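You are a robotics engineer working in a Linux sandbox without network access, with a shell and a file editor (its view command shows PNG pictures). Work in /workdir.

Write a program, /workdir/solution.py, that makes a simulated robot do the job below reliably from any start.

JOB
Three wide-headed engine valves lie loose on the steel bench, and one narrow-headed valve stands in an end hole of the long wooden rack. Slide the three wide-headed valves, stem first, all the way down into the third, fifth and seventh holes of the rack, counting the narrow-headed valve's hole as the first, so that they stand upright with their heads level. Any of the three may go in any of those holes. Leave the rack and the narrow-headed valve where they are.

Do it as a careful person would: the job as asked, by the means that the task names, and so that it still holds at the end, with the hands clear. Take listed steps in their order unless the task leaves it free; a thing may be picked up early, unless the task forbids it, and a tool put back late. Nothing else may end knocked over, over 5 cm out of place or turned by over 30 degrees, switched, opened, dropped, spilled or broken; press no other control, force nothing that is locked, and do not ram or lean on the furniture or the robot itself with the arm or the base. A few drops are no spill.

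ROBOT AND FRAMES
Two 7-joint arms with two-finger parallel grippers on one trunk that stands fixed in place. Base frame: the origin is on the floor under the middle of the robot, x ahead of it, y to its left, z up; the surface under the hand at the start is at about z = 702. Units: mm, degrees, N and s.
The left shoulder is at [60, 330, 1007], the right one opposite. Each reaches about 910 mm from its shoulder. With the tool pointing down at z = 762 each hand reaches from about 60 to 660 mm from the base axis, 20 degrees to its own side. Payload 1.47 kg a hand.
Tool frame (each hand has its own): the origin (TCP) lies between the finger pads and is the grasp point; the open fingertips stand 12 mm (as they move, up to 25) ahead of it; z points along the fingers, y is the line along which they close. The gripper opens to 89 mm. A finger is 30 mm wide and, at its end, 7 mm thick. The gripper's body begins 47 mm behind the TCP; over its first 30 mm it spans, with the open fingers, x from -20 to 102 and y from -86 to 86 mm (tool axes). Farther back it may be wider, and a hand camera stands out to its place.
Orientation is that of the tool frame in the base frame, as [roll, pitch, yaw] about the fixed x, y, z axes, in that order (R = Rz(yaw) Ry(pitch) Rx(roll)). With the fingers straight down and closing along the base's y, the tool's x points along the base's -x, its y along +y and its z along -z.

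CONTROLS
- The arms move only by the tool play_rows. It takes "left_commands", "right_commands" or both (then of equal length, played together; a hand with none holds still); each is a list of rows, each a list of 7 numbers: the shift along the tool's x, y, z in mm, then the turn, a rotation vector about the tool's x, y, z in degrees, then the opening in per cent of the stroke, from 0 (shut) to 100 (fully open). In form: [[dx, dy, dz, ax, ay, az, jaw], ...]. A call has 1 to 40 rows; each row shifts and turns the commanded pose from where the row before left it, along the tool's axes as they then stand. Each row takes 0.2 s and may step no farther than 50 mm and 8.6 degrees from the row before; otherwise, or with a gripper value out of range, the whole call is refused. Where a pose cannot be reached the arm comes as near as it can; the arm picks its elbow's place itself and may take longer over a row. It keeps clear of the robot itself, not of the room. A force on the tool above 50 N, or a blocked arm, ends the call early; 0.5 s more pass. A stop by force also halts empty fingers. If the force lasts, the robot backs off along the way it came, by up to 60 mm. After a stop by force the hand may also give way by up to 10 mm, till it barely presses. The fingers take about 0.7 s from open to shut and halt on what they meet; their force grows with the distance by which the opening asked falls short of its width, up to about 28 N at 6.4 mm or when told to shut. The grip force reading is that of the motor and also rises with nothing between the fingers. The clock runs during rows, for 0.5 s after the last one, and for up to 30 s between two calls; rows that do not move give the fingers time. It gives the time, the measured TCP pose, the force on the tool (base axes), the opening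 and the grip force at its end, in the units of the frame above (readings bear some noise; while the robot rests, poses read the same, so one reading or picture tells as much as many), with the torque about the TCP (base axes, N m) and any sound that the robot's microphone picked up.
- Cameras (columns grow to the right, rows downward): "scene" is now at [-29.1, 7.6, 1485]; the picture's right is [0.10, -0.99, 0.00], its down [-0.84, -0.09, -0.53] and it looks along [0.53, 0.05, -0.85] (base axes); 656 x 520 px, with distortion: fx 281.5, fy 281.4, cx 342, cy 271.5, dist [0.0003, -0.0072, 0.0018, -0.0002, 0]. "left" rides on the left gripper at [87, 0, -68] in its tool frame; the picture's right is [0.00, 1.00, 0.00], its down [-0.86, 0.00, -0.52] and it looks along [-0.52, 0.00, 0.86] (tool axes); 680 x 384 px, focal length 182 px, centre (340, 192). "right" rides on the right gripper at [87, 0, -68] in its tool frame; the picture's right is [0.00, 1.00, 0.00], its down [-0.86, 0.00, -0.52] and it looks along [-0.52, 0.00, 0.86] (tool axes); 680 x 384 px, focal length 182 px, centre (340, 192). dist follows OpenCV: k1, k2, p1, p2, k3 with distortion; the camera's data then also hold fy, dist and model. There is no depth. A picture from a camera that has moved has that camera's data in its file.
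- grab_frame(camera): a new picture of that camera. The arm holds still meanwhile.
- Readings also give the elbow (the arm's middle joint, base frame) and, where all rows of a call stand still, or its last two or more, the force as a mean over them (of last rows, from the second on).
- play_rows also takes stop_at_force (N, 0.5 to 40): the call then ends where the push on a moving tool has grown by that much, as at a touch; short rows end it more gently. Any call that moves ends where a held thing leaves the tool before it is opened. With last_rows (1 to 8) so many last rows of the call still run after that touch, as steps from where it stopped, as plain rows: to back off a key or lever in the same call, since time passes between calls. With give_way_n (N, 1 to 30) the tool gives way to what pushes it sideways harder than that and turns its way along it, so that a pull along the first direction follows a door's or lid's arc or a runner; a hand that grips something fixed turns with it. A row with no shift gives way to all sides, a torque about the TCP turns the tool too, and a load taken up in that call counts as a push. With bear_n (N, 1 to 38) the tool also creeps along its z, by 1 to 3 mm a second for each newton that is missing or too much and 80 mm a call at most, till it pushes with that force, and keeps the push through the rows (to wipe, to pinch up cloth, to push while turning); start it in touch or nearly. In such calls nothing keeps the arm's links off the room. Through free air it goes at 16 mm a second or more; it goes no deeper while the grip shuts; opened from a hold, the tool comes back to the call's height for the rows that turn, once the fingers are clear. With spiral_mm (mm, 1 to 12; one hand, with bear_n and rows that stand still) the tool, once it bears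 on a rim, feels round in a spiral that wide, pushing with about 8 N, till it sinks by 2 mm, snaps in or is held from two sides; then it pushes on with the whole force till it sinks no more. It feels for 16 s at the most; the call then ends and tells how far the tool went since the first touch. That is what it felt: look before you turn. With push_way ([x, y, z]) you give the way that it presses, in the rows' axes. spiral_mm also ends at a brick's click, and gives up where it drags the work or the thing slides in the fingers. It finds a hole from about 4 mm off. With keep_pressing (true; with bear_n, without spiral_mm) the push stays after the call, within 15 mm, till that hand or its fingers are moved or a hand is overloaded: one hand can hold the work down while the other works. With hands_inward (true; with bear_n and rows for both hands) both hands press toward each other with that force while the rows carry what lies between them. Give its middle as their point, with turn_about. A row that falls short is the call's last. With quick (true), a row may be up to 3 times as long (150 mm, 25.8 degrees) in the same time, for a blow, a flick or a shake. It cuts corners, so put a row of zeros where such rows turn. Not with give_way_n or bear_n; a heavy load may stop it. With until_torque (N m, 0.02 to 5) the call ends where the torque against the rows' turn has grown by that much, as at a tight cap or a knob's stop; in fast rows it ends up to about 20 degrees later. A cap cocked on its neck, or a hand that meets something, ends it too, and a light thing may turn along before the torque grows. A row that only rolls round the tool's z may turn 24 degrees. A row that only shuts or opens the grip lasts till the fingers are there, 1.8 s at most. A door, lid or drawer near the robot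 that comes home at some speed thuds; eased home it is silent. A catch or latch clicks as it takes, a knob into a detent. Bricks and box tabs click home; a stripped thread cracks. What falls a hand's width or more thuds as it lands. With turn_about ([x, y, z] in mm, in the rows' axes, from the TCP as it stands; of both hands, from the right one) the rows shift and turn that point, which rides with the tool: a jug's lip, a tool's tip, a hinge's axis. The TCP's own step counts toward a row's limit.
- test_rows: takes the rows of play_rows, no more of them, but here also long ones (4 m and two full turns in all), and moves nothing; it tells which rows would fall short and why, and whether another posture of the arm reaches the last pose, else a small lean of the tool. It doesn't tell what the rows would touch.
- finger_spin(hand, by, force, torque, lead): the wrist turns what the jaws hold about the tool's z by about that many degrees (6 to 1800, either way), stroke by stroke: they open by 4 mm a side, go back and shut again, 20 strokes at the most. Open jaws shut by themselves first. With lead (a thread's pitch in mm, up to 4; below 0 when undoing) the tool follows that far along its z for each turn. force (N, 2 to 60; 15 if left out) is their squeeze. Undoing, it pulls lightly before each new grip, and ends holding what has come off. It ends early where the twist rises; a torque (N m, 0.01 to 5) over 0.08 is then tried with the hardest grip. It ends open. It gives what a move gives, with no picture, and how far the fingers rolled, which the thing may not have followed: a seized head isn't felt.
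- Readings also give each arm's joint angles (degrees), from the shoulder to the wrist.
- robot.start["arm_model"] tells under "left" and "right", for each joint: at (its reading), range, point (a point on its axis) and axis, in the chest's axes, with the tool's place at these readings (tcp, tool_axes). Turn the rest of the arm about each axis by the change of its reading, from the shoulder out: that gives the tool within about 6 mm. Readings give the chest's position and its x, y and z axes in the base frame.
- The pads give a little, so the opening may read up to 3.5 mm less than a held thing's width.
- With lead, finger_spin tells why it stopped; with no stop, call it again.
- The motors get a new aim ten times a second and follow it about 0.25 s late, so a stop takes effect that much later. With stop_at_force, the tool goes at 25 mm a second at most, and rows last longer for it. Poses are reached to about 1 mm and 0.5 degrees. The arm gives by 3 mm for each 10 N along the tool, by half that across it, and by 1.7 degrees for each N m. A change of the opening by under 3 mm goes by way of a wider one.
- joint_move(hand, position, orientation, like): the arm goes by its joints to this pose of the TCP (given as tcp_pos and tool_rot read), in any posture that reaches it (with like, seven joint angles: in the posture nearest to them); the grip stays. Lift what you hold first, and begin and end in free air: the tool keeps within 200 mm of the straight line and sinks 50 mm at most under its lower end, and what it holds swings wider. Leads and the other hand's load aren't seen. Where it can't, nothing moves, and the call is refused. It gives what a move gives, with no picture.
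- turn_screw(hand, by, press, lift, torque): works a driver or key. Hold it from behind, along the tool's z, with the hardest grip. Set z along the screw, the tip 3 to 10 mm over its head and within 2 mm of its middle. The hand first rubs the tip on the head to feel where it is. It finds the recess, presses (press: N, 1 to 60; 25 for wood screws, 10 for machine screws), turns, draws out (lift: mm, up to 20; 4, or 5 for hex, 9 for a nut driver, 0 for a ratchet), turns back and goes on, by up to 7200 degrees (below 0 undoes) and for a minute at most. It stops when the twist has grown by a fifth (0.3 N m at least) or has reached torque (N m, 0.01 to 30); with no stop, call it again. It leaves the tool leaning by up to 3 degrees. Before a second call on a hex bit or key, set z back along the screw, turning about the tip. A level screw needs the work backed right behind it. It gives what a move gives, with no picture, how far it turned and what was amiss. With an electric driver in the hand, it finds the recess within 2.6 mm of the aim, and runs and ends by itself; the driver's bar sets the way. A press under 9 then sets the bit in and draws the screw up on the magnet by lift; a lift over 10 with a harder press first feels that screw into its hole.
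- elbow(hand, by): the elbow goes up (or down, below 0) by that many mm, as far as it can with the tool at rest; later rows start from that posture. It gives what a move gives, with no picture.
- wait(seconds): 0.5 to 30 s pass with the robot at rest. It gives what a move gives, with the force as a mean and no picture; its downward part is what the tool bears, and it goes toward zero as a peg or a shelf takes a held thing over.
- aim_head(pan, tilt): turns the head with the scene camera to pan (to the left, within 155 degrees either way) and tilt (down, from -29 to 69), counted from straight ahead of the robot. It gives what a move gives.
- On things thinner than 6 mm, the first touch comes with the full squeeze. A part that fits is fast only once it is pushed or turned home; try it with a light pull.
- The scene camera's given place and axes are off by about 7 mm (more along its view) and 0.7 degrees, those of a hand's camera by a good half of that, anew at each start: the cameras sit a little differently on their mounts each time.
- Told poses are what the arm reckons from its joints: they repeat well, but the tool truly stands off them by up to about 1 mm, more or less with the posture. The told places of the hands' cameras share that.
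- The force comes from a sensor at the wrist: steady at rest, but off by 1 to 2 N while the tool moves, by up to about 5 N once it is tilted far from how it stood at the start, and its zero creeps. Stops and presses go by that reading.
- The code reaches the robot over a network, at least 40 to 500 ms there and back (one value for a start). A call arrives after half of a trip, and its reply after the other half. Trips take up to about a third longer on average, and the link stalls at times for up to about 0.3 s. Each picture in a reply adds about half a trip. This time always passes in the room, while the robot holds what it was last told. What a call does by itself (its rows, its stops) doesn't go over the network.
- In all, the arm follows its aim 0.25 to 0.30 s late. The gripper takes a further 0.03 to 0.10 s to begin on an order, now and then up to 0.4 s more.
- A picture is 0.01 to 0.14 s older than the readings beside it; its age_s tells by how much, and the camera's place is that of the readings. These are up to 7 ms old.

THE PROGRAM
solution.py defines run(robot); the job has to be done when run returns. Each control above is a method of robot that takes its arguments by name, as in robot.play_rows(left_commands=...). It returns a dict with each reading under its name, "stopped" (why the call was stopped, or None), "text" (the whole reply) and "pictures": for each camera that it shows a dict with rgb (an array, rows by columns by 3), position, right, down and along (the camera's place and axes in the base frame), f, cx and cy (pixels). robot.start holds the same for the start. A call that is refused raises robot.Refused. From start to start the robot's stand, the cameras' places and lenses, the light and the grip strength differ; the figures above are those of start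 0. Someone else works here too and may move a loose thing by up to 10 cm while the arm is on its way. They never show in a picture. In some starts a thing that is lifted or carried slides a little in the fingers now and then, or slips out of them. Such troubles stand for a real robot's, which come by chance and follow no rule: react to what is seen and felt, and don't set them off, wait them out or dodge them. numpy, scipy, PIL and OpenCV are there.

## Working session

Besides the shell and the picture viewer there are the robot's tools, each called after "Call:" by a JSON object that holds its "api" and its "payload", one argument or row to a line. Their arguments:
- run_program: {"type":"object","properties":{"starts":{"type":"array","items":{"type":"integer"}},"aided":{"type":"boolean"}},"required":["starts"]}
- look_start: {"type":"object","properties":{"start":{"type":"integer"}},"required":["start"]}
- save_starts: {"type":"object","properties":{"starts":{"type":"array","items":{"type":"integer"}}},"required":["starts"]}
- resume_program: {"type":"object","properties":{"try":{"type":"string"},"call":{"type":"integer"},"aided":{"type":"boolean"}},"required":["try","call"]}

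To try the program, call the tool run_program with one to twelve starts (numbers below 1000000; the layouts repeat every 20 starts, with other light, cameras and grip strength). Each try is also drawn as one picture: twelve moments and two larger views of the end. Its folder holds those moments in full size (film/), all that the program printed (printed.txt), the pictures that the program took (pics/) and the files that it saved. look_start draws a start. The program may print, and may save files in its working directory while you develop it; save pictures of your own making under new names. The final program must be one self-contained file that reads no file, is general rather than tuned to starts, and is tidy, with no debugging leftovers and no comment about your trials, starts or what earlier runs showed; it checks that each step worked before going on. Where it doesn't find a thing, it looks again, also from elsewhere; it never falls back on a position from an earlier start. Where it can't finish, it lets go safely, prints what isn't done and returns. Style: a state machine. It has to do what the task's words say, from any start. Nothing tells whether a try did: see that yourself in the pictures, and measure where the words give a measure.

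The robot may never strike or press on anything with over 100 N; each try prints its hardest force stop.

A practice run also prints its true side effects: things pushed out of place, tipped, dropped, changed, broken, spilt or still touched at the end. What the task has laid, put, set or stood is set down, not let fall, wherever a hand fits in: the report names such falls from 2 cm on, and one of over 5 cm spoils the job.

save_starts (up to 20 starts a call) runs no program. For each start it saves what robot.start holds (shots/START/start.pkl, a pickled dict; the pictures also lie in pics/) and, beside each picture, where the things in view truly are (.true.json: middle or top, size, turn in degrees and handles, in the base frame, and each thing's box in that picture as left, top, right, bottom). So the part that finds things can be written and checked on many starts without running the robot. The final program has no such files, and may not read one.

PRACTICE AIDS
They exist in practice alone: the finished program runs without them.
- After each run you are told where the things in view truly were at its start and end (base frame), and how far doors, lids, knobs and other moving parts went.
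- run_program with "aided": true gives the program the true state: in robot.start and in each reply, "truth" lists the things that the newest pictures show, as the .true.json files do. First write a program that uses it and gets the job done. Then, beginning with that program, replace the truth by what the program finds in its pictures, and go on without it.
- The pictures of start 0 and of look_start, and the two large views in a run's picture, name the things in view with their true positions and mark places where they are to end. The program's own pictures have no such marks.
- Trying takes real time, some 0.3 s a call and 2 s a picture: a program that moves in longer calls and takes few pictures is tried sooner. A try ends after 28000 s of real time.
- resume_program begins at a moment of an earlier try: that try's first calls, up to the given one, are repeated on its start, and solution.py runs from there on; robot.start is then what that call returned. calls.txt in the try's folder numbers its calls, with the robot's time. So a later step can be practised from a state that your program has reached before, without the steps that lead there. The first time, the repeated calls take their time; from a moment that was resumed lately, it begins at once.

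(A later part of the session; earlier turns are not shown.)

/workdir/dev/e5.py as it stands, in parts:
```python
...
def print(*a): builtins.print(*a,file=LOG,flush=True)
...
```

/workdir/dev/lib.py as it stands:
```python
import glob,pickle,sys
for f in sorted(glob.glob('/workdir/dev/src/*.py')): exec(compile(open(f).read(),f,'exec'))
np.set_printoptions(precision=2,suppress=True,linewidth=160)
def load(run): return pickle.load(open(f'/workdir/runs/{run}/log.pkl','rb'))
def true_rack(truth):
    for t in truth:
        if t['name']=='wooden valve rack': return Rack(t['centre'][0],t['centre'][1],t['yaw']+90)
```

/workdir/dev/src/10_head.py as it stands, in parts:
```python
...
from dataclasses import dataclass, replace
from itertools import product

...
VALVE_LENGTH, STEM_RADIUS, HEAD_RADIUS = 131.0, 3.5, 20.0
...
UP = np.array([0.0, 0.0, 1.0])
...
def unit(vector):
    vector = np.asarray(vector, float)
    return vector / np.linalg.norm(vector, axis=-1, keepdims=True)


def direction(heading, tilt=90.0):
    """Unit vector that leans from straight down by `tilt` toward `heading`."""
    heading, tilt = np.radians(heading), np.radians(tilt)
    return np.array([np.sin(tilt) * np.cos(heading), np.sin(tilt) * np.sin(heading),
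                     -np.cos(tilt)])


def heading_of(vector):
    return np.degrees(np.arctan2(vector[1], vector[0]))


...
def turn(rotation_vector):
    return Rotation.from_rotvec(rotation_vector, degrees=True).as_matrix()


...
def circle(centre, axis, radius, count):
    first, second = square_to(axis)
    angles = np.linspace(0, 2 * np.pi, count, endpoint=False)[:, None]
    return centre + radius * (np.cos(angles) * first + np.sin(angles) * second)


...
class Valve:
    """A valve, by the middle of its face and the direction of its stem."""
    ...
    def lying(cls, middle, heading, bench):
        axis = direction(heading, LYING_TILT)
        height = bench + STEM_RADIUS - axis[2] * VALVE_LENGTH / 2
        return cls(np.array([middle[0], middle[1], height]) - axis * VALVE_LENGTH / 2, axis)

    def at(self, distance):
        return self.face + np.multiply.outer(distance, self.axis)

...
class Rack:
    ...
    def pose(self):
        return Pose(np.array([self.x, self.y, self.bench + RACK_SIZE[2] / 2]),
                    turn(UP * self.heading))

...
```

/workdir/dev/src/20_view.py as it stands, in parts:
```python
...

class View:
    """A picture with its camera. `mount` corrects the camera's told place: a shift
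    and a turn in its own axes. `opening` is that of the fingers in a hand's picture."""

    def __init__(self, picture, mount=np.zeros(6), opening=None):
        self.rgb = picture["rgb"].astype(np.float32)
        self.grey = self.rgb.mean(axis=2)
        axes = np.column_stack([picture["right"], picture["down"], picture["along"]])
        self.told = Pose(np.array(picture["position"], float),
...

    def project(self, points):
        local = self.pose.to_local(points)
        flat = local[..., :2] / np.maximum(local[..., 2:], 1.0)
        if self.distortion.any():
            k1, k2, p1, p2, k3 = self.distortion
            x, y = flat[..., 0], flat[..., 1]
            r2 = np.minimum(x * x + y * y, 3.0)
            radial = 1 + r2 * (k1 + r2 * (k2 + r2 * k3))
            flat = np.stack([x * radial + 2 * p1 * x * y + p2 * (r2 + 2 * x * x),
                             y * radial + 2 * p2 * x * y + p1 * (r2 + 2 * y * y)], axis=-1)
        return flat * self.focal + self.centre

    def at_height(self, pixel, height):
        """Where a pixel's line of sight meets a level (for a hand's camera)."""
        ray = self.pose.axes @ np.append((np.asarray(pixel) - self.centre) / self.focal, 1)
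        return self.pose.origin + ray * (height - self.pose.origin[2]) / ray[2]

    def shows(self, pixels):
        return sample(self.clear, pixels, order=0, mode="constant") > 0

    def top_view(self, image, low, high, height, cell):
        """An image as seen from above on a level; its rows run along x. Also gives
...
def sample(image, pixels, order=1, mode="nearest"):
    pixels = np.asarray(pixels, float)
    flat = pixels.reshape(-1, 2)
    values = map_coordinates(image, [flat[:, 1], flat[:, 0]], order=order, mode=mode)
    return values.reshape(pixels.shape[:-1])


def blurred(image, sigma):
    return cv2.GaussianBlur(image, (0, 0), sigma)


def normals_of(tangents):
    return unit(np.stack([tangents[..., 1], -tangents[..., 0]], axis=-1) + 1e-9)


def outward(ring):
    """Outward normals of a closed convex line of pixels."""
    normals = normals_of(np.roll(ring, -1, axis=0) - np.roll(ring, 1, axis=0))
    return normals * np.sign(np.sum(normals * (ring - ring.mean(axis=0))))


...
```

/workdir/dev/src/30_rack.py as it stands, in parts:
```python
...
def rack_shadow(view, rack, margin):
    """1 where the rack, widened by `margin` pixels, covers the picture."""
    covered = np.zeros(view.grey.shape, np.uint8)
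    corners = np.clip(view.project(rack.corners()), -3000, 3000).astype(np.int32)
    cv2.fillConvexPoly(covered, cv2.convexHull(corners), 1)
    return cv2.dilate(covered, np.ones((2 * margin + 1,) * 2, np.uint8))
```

View /tmp/m.png

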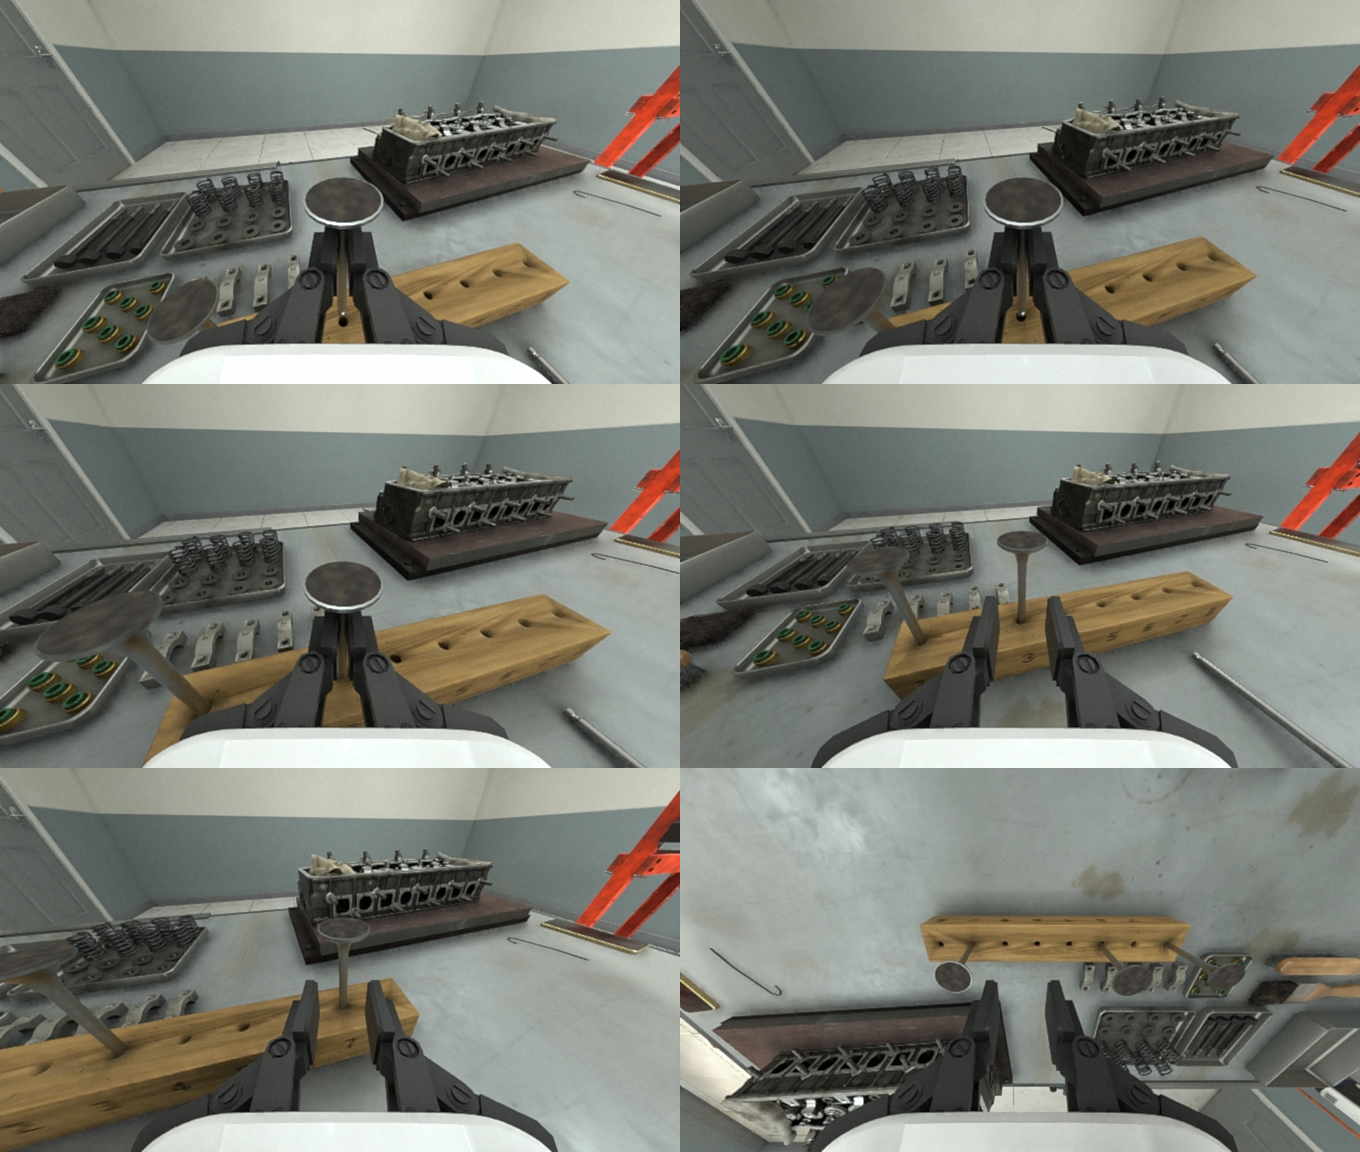

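```bash
cd /workdir; cat runs/007_start4/log.txt | cut -c1-150 | sed -n 11,24p; tail -2 runs/007_start4/log.txt;  cat runs/007_start7/log.txt | cut -c1-130; cat runs/007_start4/printed.txt | tail
```

```text
out [([533.0, 118.0, 776.0], 2), ([404.0, 47.0, 714.0], 83), ([404.0, -73.0, 714.0], 83)]
valve [404.  47. 714.]
  grip t=0.0 dxyz [0. 0. 0.] c [404.0, 47.0, 714.0] tilt 83 83 open 7.7 27.9 J [36.9, 20.5, 4.1, 136.6, 1.9, 25.1, -141.2] None
  lift t=1.1 dxyz [ 0.4 -0.1  0.4] c [403.0, 47.0, 729.0] tilt 83 83 open 7.7 27.7 J [37.3, 18.0, 4.0, 136.7, 1.4, 27.6, -139.9] None
every row is in reach
  turn t=9.2 dxyz [-5.2  0.8  4.1] c [423.0, 22.0, 782.0] tilt 1 0 open 7.2 28.2 J [-16.5, 62.2, 57.3, 157.3, -173.7, 113.3, 134.3] None
  up t=10.7 dxyz [-5.3  0.4  4.4] c [422.0, 23.0, 832.0] tilt 1 0 open 7.2 27.3 J [-20.6, 48.7, 70.2, 160.6, -158.0, 106.5, 139.5] None
  above t=12.7 dxyz [-5.7  0.   4.5] c [535.0, 23.0, 832.0] tilt 1 0 open 7.2 27.6 J [-25.0, 46.2, 63.2, 145.8, -166.7, 87.0, 138.9] None
  near t=13.8 dxyz [-5.4 -0.2  4.2] c [533.0, 22.0, 818.0] tilt 1 0 open 7.2 27.7 J [-22.4, 48.4, 60.0, 145.3, -168.7, 89.4, 139.8] None
  in t=15.4 dxyz [-6.1 -0.3  4.5] c [533.0, 22.0, 817.0] tilt 1 0 open 7.2 27.8 J [-22.8, 49.0, 60.2, 145.4, -169.2, 89.7, 139.3] stopped in row 3 (le
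  open t=17.0 dxyz [-5.  -8.9  2.2] c [533.0, 31.0, 818.0] tilt 4 0 open 31.2 0.1 J [-22.8, 49.0, 60.2, 145.4, -169.2, 89.7, 139.3] None
out [([533.0, 118.0, 776.0], 2), ([479.0, 50.0, 821.0], 3), ([404.0, -73.0, 714.0], 83)]
valve [404. -73. 714.]
  grip t=0.0 dxyz [0. 0. 0.] c [404.0, -74.0, 714.0] tilt 83 83 open 7.7 27.8 J [40.4, 32.1, 11.1, 116.8, -6.4, 33.7, -124.4] None
out [([533.0, 118.0, 776.0], 2), ([312.0, 250.0, 714.0], 83), ([530.0, -72.0, 775.0], 0)]
end [([533.0, 118.0, 776.0], 2), ([312.0, 250.0, 714.0], 83), ([530.0, -72.0, 775.0], 0)]
valve [404. 167. 714.]
  grip t=0.0 dxyz [0. 0. 0.] c [404.0, 166.0, 714.0] tilt 83 83 open 7.5 27.7 J [33.9, 12.3, -6.0, 150.2, 8.7, 20.4, -160.4] None
  lift t=1.2 dxyz [-0.4  0.4  0.4] c [404.0, 167.0, 729.0] tilt 83 83 open 7.5 27.9 J [34.8, 9.1, -7.1, 150.4, 6.0, 23.4, -158.0] 
every row is in reach
  turn t=10.4 dxyz [-5.1  1.   5.5] c [424.0, 118.0, 782.0] tilt 2 1 open 7.1 27.8 J [114.3, 85.1, -36.7, 159.4, 54.3, -67.4, 69.0
  up t=12.0 dxyz [-5.1  0.5  6.3] c [425.0, 119.0, 832.0] tilt 2 0 open 7.1 27.5 J [116.4, 78.2, -45.1, 166.6, 45.7, -68.6, 68.9] 
  above t=14.0 dxyz [-4.8  0.6  5.6] c [535.0, 120.0, 833.0] tilt 2 0 open 7.1 28.0 J [96.8, 85.3, -59.1, 151.1, 27.1, -72.0, 71.6
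  near t=15.2 dxyz [-4.4  0.5  5.3] c [534.0, 118.0, 819.0] tilt 1 1 open 7.1 28.4 J [97.4, 87.8, -56.4, 149.5, 31.4, -70.7, 72.2]
  in t=16.8 dxyz [-4.4  1.1  6.5] c [536.0, 118.0, 818.0] tilt 1 1 open 7.1 27.4 J [97.0, 87.8, -56.3, 149.2, 31.5, -70.8, 72.0] s
  open t=18.2 dxyz [-11.1  -0.3 -15.8] c [513.0, 124.0, 813.0] tilt 20 1 open 31.3 0.0 J [97.4, 87.7, -56.1, 149.3, 31.7, -70.6, 7
out [([478.0, 133.0, 803.0], 42), ([404.0, 47.0, 714.0], 83), ([404.0, -73.0, 714.0], 83)]
valve [404.  47. 714.]
  grip t=0.0 dxyz [0. 0. 0.] c [404.0, 46.0, 714.0] tilt 83 83 open 7.1 28.2 J [40.1, 20.2, 1.3, 136.7, 4.5, 25.1, -142.7] None
  lift t=1.3 dxyz [ 0.2  0.2 -0.2] c [404.0, 46.0, 728.0] tilt 83 83 open 7.1 27.5 J [40.7, 18.1, 0.8, 136.3, 3.0, 28.2, -141.6] N
every row is in reach
  turn t=7.1 dxyz [-41.1 -11.   27.5] c [390.0, 84.0, 714.0] tilt 83 56 open 0.0 20.8 J [-48.9, 48.7, 69.5, 143.7, -93.3, 17.7, 26
LOST
valve [404. -73. 714.]
  grip t=0.0 dxyz [0. 0. 0.] c [404.0, -73.0, 714.0] tilt 83 83 open 7.5 28.1 J [39.9, 32.0, 11.4, 117.0, -6.5, 33.4, -125.1] None
  lift t=1.2 dxyz [0.3 0.6 0. ] c [403.0, -73.0, 729.0] tilt 83 83 open 7.5 28.0 J [39.5, 30.0, 12.0, 117.3, -6.1, 35.2, -125.1] N
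every row is in reach
  turn t=8.8 dxyz [1.  0.2 4.5] c [424.0, -73.0, 788.0] tilt 1 0 open 7.1 27.5 J [11.3, 52.4, 53.4, 140.6, -148.9, 106.9, 145.8] N
  up t=10.5 dxyz [1.1 0.3 4. ] c [424.0, -72.0, 838.0] tilt 1 0 open 7.1 27.8 J [5.2, 44.8, 61.9, 143.3, -143.1, 102.5, 143.3] Non
  above t=12.4 dxyz [ 1.9 -0.1  3.9] c [534.0, -74.0, 840.0] tilt 0 0 open 7.1 28.0 J [-0.7, 45.4, 54.5, 131.7, -154.5, 86.7, 140.
  near t=13.6 dxyz [ 1.8 -0.6  3.6] c [534.0, -72.0, 825.0] tilt 0 0 open 7.1 28.0 J [0.7, 47.4, 52.5, 131.2, -156.0, 88.1, 141.7]
  in t=15.4 dxyz [ 1.3 -0.5  4.1] c [535.0, -72.0, 817.0] tilt 0 0 open 7.1 28.0 J [1.6, 48.5, 51.4, 130.8, -156.7, 88.8, 142.1] s
  open t=16.9 dxyz [ -6.    3.9 -19.2] c [511.0, -70.0, 811.0] tilt 16 0 open 31.3 0.1 J [1.6, 48.5, 51.4, 130.8, -156.7, 88.8, 14
out [([761.0, 32.0, 714.0], 83), ([390.0, 84.0, 714.0], 83), ([480.0, -59.0, 797.0], 42)]
end [([761.0, 32.0, 714.0], 83), ([390.0, 84.0, 714.0], 83), ([479.0, -41.0, 750.0], 119)]
```

```bash
cd /workdir; cat > /tmp/z.py <<'E'
import cv2,glob,numpy as np
rows=[]
for run,ids in (('007_start0',(3,5,6,21,22)),('007_start4',(3,5,6,16,17)),('007_start7',(3,5,6,20,21))):
    r=[]
    for i in ids:
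        f=glob.glob(f'/workdir/runs/{run}/my_{i:02d}_*')[0]
        im=cv2.imread(f)
        r.append(cv2.resize(im[165:345,295:390],None,fx=3,fy=3,interpolation=cv2.INTER_CUBIC))
    rows.append(np.hstack(r))
cv2.imwrite('/tmp/m.png',np.vstack(rows))
E
python3 /tmp/z.py; grep -h -i "force" runs/007_*/printed.txt | head
```

```text
(no output)
```

View /tmp/m.png

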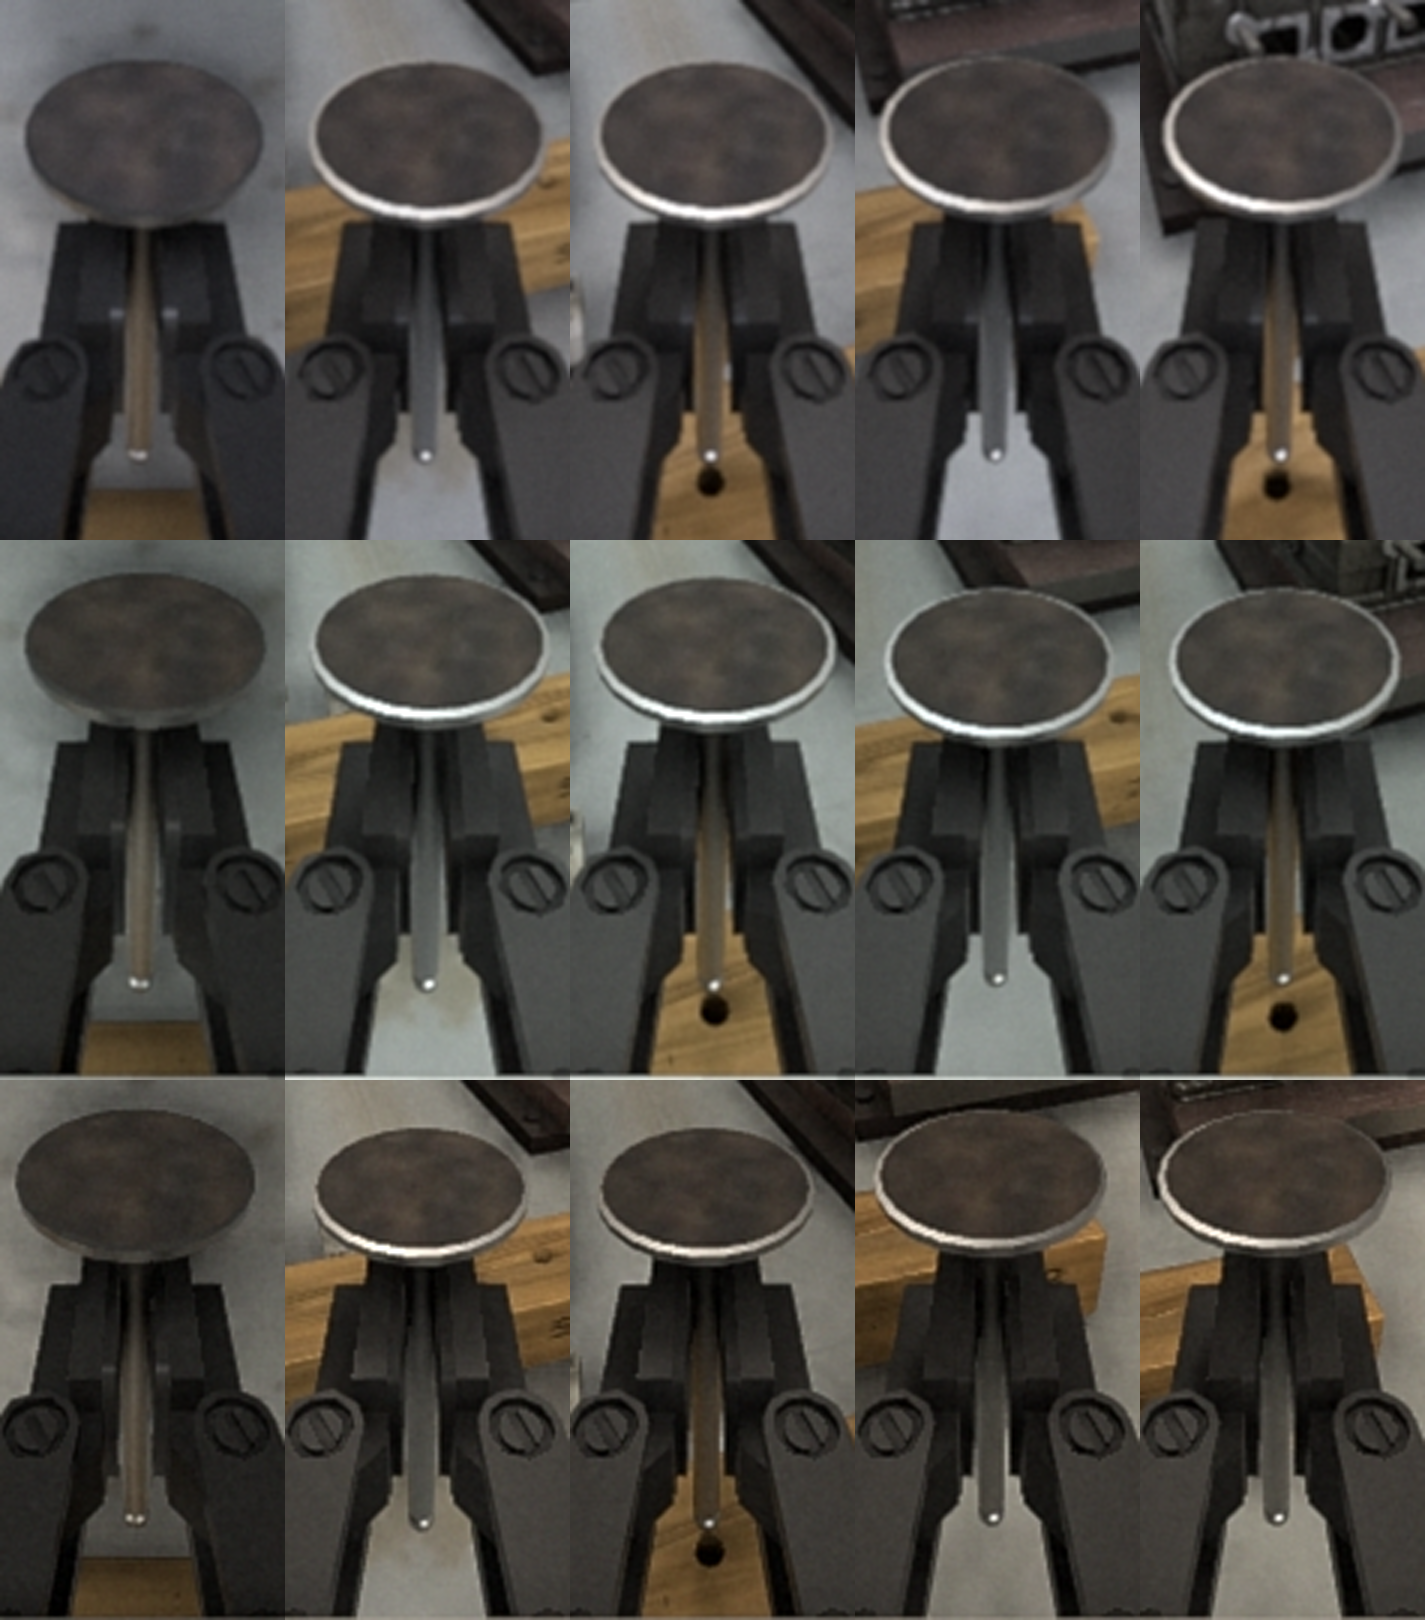

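```bash
cd /workdir/dev; python3 - <<'E'
import re
p='src/20_view.py'; s=open(p).read()
s=s.replace('''    def project(self, points):
        local''','''    @cached_property
    def shade(self):
        """Brightness on a scale on which equal contrasts make equal steps."""
        return blurred(np.log(self.grey + 20), 0.7)

    @cached_property
    def edges(self):
        """For each direction of the normal, how plainly each pixel lies on an edge."""
        slope = slope_of(self.shade)
        return np.array([cv2.dilate(np.abs(edge_strength(slope, heading, 0.04)), CROSS)
                         for heading in np.arange(EDGE_BINS) * 180 / EDGE_BINS])

    def edge_evidence(self, pixels, normals):
        """From 0 to 1: an edge with that normal is there; 0.3 where the hand hides it."""
        bins = np.round(np.arctan2(normals[:, 1], normals[:, 0]) / np.pi * EDGE_BINS)
        columns, rows = np.moveaxis(np.round(pixels).astype(int), -1, 0)
        height, width = self.grey.shape
        found = self.edges[bins.astype(int) % EDGE_BINS,
                           rows.clip(0, height - 1), columns.clip(0, width - 1)]
        return np.where(self.shows(pixels), found, 0.3)

    def project(self, points):
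        local''')
s=s.replace('''class View:''','''EDGE_BINS = 18
CROSS = cv2.getStructuringElement(cv2.MORPH_CROSS, (3, 3))


class View:''')
s=s.replace('''def normals_of(''','''def slope_of(image):
    return np.stack(np.gradient(image)[::-1], axis=-1)


def edge_strength(slope, heading, full):
    """From -1 to 1: how plainly an image falls or rises toward `heading`, and only so."""
    across = slope @ direction(heading)[:2]
    along = slope @ direction(heading + 90)[:2]
    strength = np.clip((np.abs(across) - 1.5 * np.abs(along)) / full, 0, 1)
    return (np.sign(across) * strength).astype(np.float32)


def normals_of(''')
open(p,'w').write(s)
p='src/10_head.py'; s=open(p).read()
s=s.replace('from itertools import product','from functools import cached_property\nfrom itertools import product')
open(p,'w').write(s)
E
cat > src/40_lying.py <<'E'


# ---------------------------------------------------------------- finding lying valves

HEAD_PROFILE = ((0, 19), (1, 20), (2.5, 20), (5, 14.5), (8, 9.5), (12, 6.3))


def valve_outline(view, valve):
    """Points of a valve's outline and their normals in the picture: of the head, and of
    either side of the stem."""
    rings = np.vstack([circle(valve.at(s), valve.axis, r, 24) for s, r in HEAD_PROFILE])
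    pixels = view.project(rings).astype(np.float32)
    hull = cv2.convexHull(pixels, returnPoints=False)[:, 0]
    hull = np.append(hull, hull[0])
    way = np.append(0, np.cumsum(np.linalg.norm(np.diff(pixels[hull], axis=0), axis=1)))
    marks = np.linspace(0, way[-1], 32, endpoint=False)
    head = np.column_stack([np.interp(marks, way, column) for column in rings[hull].T])
    head_normals = outward(view.project(head))
    sideways = unit(np.cross(valve.axis, valve.middle - view.pose.origin))
    stem_way = unit(view.project(valve.tip) - view.project(valve.face))
    off_stem = (np.abs((head - valve.face) @ sideways) > 7) | (head_normals @ stem_way < 0)
    stem = valve.at(np.linspace(30, VALVE_LENGTH - 2, 18))
    stem_normals = np.tile(normals_of(stem_way), (len(stem), 1))
    return [(head[off_stem], head_normals[off_stem]),
            (stem + STEM_RADIUS * sideways, stem_normals),
            (stem - STEM_RADIUS * sideways, stem_normals)]


def match_lying(view, valve, bench, alongs, acrosses, turns):
    """The best of the valve's shifted and turned copies, with its score from 0 to 1."""
    middle, heading = valve.middle, valve.heading
    along, across, swing = (grid.ravel() for grid in np.meshgrid(alongs, acrosses, turns))
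    shifts = np.outer(along, direction(heading)) + np.outer(across, direction(heading + 90))
    swings = turn(np.outer(swing, UP))
    evidence = []
    for points, normals in valve_outline(view, valve):
        moved = (points - middle) @ swings.transpose(0, 2, 1) + (middle + shifts)[:, None]
        evidence.append(view.edge_evidence(view.project(moved), normals).mean(axis=1))
    scores = np.sqrt(evidence[0] * (evidence[1] + evidence[2]) / 2)
    best = scores > scores.max() - 0.015
    best &= np.linalg.norm(shifts - shifts[scores.argmax()], axis=1) < 6
    return scores.max(), Valve.lying(middle + shifts[best].mean(axis=0),
                                     heading + swing[best].mean(), bench)


def plain_around(view, valve):
    """Share of the ground on either side of the stem that is free of edges."""
    side = direction(valve.heading + 90)
    ground = valve.at(np.linspace(35, VALVE_LENGTH + 10, 16))[:, None] \
        + np.outer([-20, -13, 13, 20], side)
    pixels = view.project(ground)
    return 1 - sample(view.edges.max(axis=0), pixels).mean()


def spot_stems(view, rack, count=14):
    """Middles and headings of thin straight things near the camera, off the rack."""
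    cell, height = 1.5, rack.bench + 8
    reach = 1.25 * (view.pose.origin[2] - height) + 60
    low, high = view.pose.origin[:2] - reach, view.pose.origin[:2] + reach
    top, seen, places = view.top_view(view.shade, low, high, height, cell)
    seen &= sample(rack_shadow(view, rack, 1), view.project(places), order=0) == 0
    slope = slope_of(blurred(top, 0.8).T).transpose(1, 0, 2) * seen[..., None]
    steps = np.arange(-28, 29) * cell
    offsets = np.stack(np.meshgrid(steps, steps, indexing="ij"), axis=-1)
    headings = np.arange(0, 180, 4)
    scores = []
    for heading in headings:
        bar = ((np.abs(offsets @ direction(heading)[:2]) < 40)
               & (np.abs(offsets @ direction(heading + 90)[:2]) < 6)).astype(np.float32)
        strength = edge_strength(slope, heading + 90, 0.03)
        scores.append(np.minimum(*(cv2.filter2D(np.maximum(sign * strength, 0), -1,
                                                bar / bar.sum()) for sign in (-1, 1))))
    best, scores = np.argmax(scores, axis=0), np.max(scores, axis=0)
    stems = []
    while len(stems) < count and scores.max() > 0.1:
        peak = np.unravel_index(scores.argmax(), scores.shape)
        heading = headings[best[peak]]
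        stems.append((places[peak], heading))
        offset = places - places[peak]
        scores[(np.abs(offset @ direction(heading)) < 70)
               & (np.abs(offset @ direction(heading + 90)) < 12)] = 0
    return stems


def find_lying(view, rack, least=0.7):
    """The valves that lie on the bench in a hand's picture."""
    matches = []
    for (place, heading), sign in product(spot_stems(view, rack), (-1, 1)):
        way = sign * direction(heading)
        thick, thin = (view.at_height(view.project(place + step * way), rack.bench + height)
                       for step, height in ((-40, 15), (40, 5)))
        valve = Valve.lying((thick + thin) / 2 - 15 * way, heading_of(thin - thick), rack.bench)
        _, valve = match_lying(view, valve, rack.bench, np.arange(-45, 46, 2.0),
                               np.arange(-4, 5, 2.0), np.arange(-6, 7, 2.0))
        score, valve = match_lying(view, valve, rack.bench, np.arange(-5, 6, 1.0),
                                   np.arange(-3, 3.1, 0.75), np.arange(-3, 3.1, 1.0))
        matches.append((score, plain_around(view, valve), valve))
    return sorted(matches, key=lambda match: -match[0])
E
cat > t_lying.py <<'E'
exec(open('/workdir/dev/lib.py').read())
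import time,os
from multiprocessing import Pool
def one(run):
    out=[]
    L=load(run); tr=[true_rack(e['reply']['truth']) for e in L]; tr=[t for t in tr if t][0]
    for i,e in enumerate(L):
        if e['cam']=='scene' or e['tag'] not in('high','pre','end'): continue
        v=View(e['pic'],opening=e['state'][e['cam']+'_opening']); t=time.time()
        M=find_lying(v,tr)
        T=[np.array(t['centre']) for t in e['reply']['truth'] if t['name']=='inlet valve' and 80<t['tilt']<86 and t['centre'][2]<720]
        s=f'{run} {i} {e["tag"]} {time.time()-t:.1f}s '
        for c in T:
            m=[m for m in M if np.linalg.norm(m[2].middle[:2]-c[:2])<25]
            d=np.linalg.norm(c[:2]-v.pose.origin[:2])/(v.pose.origin[2]-702)
            s+=f' [{d:.1f}] '+('MISS' if not m else f'{m[0][0]:.2f}/{m[0][1]:.2f} {(m[0][2].middle-c)[:2].round(0)} h{m[0][2].heading:.0f}')
        F=[m for m in M if all(np.linalg.norm(m[2].middle[:2]-c[:2])>25 for c in T)]
        s+=' | false '+' '.join(f'{m[0]:.2f}/{m[1]:.2f}' for m in F if m[0]>.55 and m[1]>.5)
        out.append(s)
    return out
if __name__=='__main__':
    with Pool(4) as p:
        for o in p.map(one,sys.argv[1:]): print('\n'.join(o))
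E
nproc; OMP_NUM_THREADS=1 python3 t_lying.py 007_start0 007_start4 007_start7 005_start1 005_start3 005_start6
```

```text
2
007_start0 0 high 6.0s  [0.1] 0.98/0.49 [-0.  1.] h2 [0.4] 0.93/0.41 [-1.  0.] h3 [0.8] 0.97/0.50 [-0.  0.] h2 | false 
007_start0 1 pre 3.4s  [0.4] 0.96/0.59 [1. 1.] h1 [0.8] 0.96/0.56 [1. 1.] h4 [1.5] 0.80/0.49 [1. 1.] h2 | false 0.69/0.55 0.60/0.51
007_start0 11 high 6.5s  [0.1] 0.97/0.50 [-1.  1.] h2 [0.4] 0.93/0.44 [-1.  0.] h2 | false 
007_start0 12 pre 4.3s  [0.4] 0.95/0.59 [1. 1.] h1 [0.8] 0.94/0.55 [1. 1.] h3 | false 0.69/0.53 0.64/0.55
007_start0 16 high 7.3s  [0.5] 0.98/0.63 [0. 1.] h65 [0.1] 0.97/0.48 [-1.  1.] h3 | false 
007_start0 17 pre 4.1s  [0.9] 0.91/0.67 [2. 0.] h64 [0.4] 0.97/0.56 [1. 1.] h2 | false 0.60/0.53
007_start0 27 end 6.6s  [0.2] 0.92/0.54 [-1. -0.] h47 | false 
007_start4 0 high 7.2s  [0.1] 0.96/0.39 [-4.  0.] h1 [0.4] 0.94/0.43 [-3. -0.] h2 [0.8] 0.97/0.45 [-3. -2.] h2 | false 
007_start4 1 pre 3.7s  [0.4] 0.94/0.53 [-3. -0.] h1 [0.8] 0.97/0.49 [-3. -1.] h1 [1.5] 0.85/0.46 [-2.  0.] h-1 | false 
007_start4 11 high 5.8s  [0.1] 0.96/0.44 [-4.  1.] h2 [0.4] 0.94/0.36 [-3. -1.] h2 | false 
007_start4 12 pre 3.8s  [0.4] 0.97/0.49 [-4. -1.] h1 [0.8] 0.97/0.50 [-3. -0.] h2 | false 0.71/0.52 0.64/0.53
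007_start4 22 high 7.0s  [1.1] 0.77/0.56 [-3. -1.] h81 [0.1] 0.96/0.44 [-4.  0.] h2 | false 
007_start4 23 pre 4.0s  [1.9] MISS [0.4] 0.94/0.51 [-4.  0.] h1 | false 
007_start4 33 end 6.8s  [0.9] MISS | false 
007_start7 0 high 6.0s  [0.1] 0.99/0.43 [-4.  1.] h2 [0.4] 0.97/0.36 [-3.  0.] h2 [0.8] 0.97/0.39 [-2.  1.] h1 | false 
007_start7 1 pre 3.3s  [0.4] 0.98/0.53 [-4.  0.] h2 [0.8] 1.00/0.44 [-3.  2.] h3 [1.5] 0.83/0.48 [-2.  4.] h0 | false 
007_start7 11 high 5.8s  [1.3] 0.91/0.34 [-6.  3.] h10 [0.1] 0.99/0.47 [-4.  1.] h2 [0.4] 0.98/0.36 [-3.  0.] h2 | false 
007_start7 12 pre 3.6s  [2.5] MISS [0.4] 0.95/0.50 [-4.  0.] h2 [0.8] 0.95/0.45 [-4.  2.] h2 | false 
007_start7 16 high 7.1s  [1.3] MISS [0.5] 1.00/0.55 [-3. -1.] h83 [0.1] 0.99/0.45 [-4. -1.] h1 | false 
007_start7 17 pre 4.1s  [2.6] MISS [1.0] 0.97/0.64 [-3. -1.] h82 [0.4] 0.98/0.51 [-5.  0.] h2 | false 
007_start7 27 end 6.6s  [1.1] MISS [0.3] 0.99/0.59 [-3. -0.] h83 | false 
005_start1 0 high 6.8s  [0.1] 0.95/0.32 [ 1. -1.] h3 [0.4] MISS [0.9] 0.85/0.28 [ 1. -1.] h5 | false 
005_start1 1 pre 4.0s  [0.0] 0.90/0.43 [ 1. -2.] h2 [0.6] 0.75/0.43 [23. -1.] h-170 [1.2] 0.97/0.45 [ 1. -2.] h1 | false 0.75/0.51
005_start1 13 high 6.8s  [0.1] 0.92/0.37 [ 2. -2.] h3 [0.4] MISS | false 
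005_start1 14 pre 4.5s  [0.0] 0.88/0.46 [ 1. -1.] h2 [0.6] 0.75/0.42 [ 1. -3.] h1 | false 
005_start1 26 high 7.1s  [0.1] 0.94/0.39 [7. 2.] h2 | false 
005_start1 27 pre 4.2s  [0.0] 0.94/0.48 [6. 1.] h2 | false 
005_start1 39 end 6.8s  | false 0.63/0.58 0.60/0.73
005_start3 0 high 4.9s  [0.1] 0.90/0.39 [-6. -2.] h2 [0.4] MISS [0.9] MISS | false 
005_start3 1 pre 2.0s  [0.0] 0.85/0.54 [-6. -1.] h2 [0.6] 0.72/0.52 [-4. -6.] h2 [1.2] 0.95/0.60 [ -4. -11.] h2 | false 0.67/0.56 0.64/0.54 0.63/0.53 0.57/0.50
005_start3 13 high 3.3s  [0.1] 0.93/0.43 [-5. -0.] h2 [0.4] MISS | false 
005_start3 14 pre 2.0s  [0.0] 0.86/0.57 [-5. -3.] h1 [0.6] 0.71/0.51 [-6. -5.] h2 | false 0.68/0.59 0.66/0.57 0.63/0.57
005_start3 26 high 3.4s  [0.1] 0.90/0.38 [-6. -1.] h1 | false 
005_start3 27 pre 2.0s  [0.0] 0.91/0.53 [-5. -2.] h0 | false 0.70/0.56 0.65/0.53 0.64/0.53
005_start3 39 end 2.8s  | false 
005_start6 0 high 4.1s  [0.1] 0.94/0.40 [-0.  1.] h3 [0.4] MISS [0.9] 0.81/0.43 [4. 8.] h2 | false 
005_start6 1 pre 2.0s  [0.0] 0.91/0.57 [ 0. -0.] h1 [0.6] 0.70/0.53 [1. 6.] h2 [1.2] 0.92/0.56 [ 2. 11.] h1 | false 0.71/0.58 0.70/0.60 0.70/0.58 0.70/0.53
005_start6 13 high 3.3s  [0.1] 0.95/0.44 [ 1. -1.] h2 [0.4] MISS | false 
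005_start6 14 pre 1.9s  [0.0] 0.95/0.63 [ 1. -0.] h2 [0.6] 0.73/0.53 [2. 0.] h1 | false 0.73/0.62 0.72/0.56 0.70/0.60
005_start6 26 high 3.1s  [0.1] 0.93/0.42 [ 2. -1.] h2 | false 
005_start6 27 pre 1.5s  [0.0] 0.95/0.54 [ 1. -1.] h1 | false 0.68/0.55
005_start6 39 end 2.9s  | false 
```

```bash
cd /workdir/dev; cat > v_lying.py <<'E'
exec(open('/workdir/dev/lib.py').read())
ims=[]
for a in sys.argv[1:]:
    run,i=a.split(':'); L=load(run); tr=[true_rack(e['reply']['truth']) for e in L]; tr=[t for t in tr if t][0]
    e=L[int(i)]; v=View(e['pic'],opening=e['state'][e['cam']+'_opening'])
    im=np.ascontiguousarray(e['pic']['rgb'][...,::-1]).copy()
    im[v.clear==0,0]=120
    for sc,pl,va in find_lying(v,tr):
        if sc<.62: continue
        for pts,_ in valve_outline(v,va):
            for p in v.project(pts): cv2.circle(im,tuple(np.round(p).astype(int)),0,(0,255,0) if sc>.8 else (0,0,255),-1)
        cv2.putText(im,f'{sc:.2f}/{pl:.2f}',tuple(v.project(va.middle).astype(int)),0,.4,(0,255,255))
    ims.append(np.hstack([im,cv2.cvtColor((v.edges.max(0)*255).astype(np.uint8),cv2.COLOR_GRAY2BGR)]))
cv2.imwrite('/tmp/m.png',np.vstack(ims))
E
python3 v_lying.py 005_start6:0 005_start6:1 007_start4:12
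```

```text
(no output)
```

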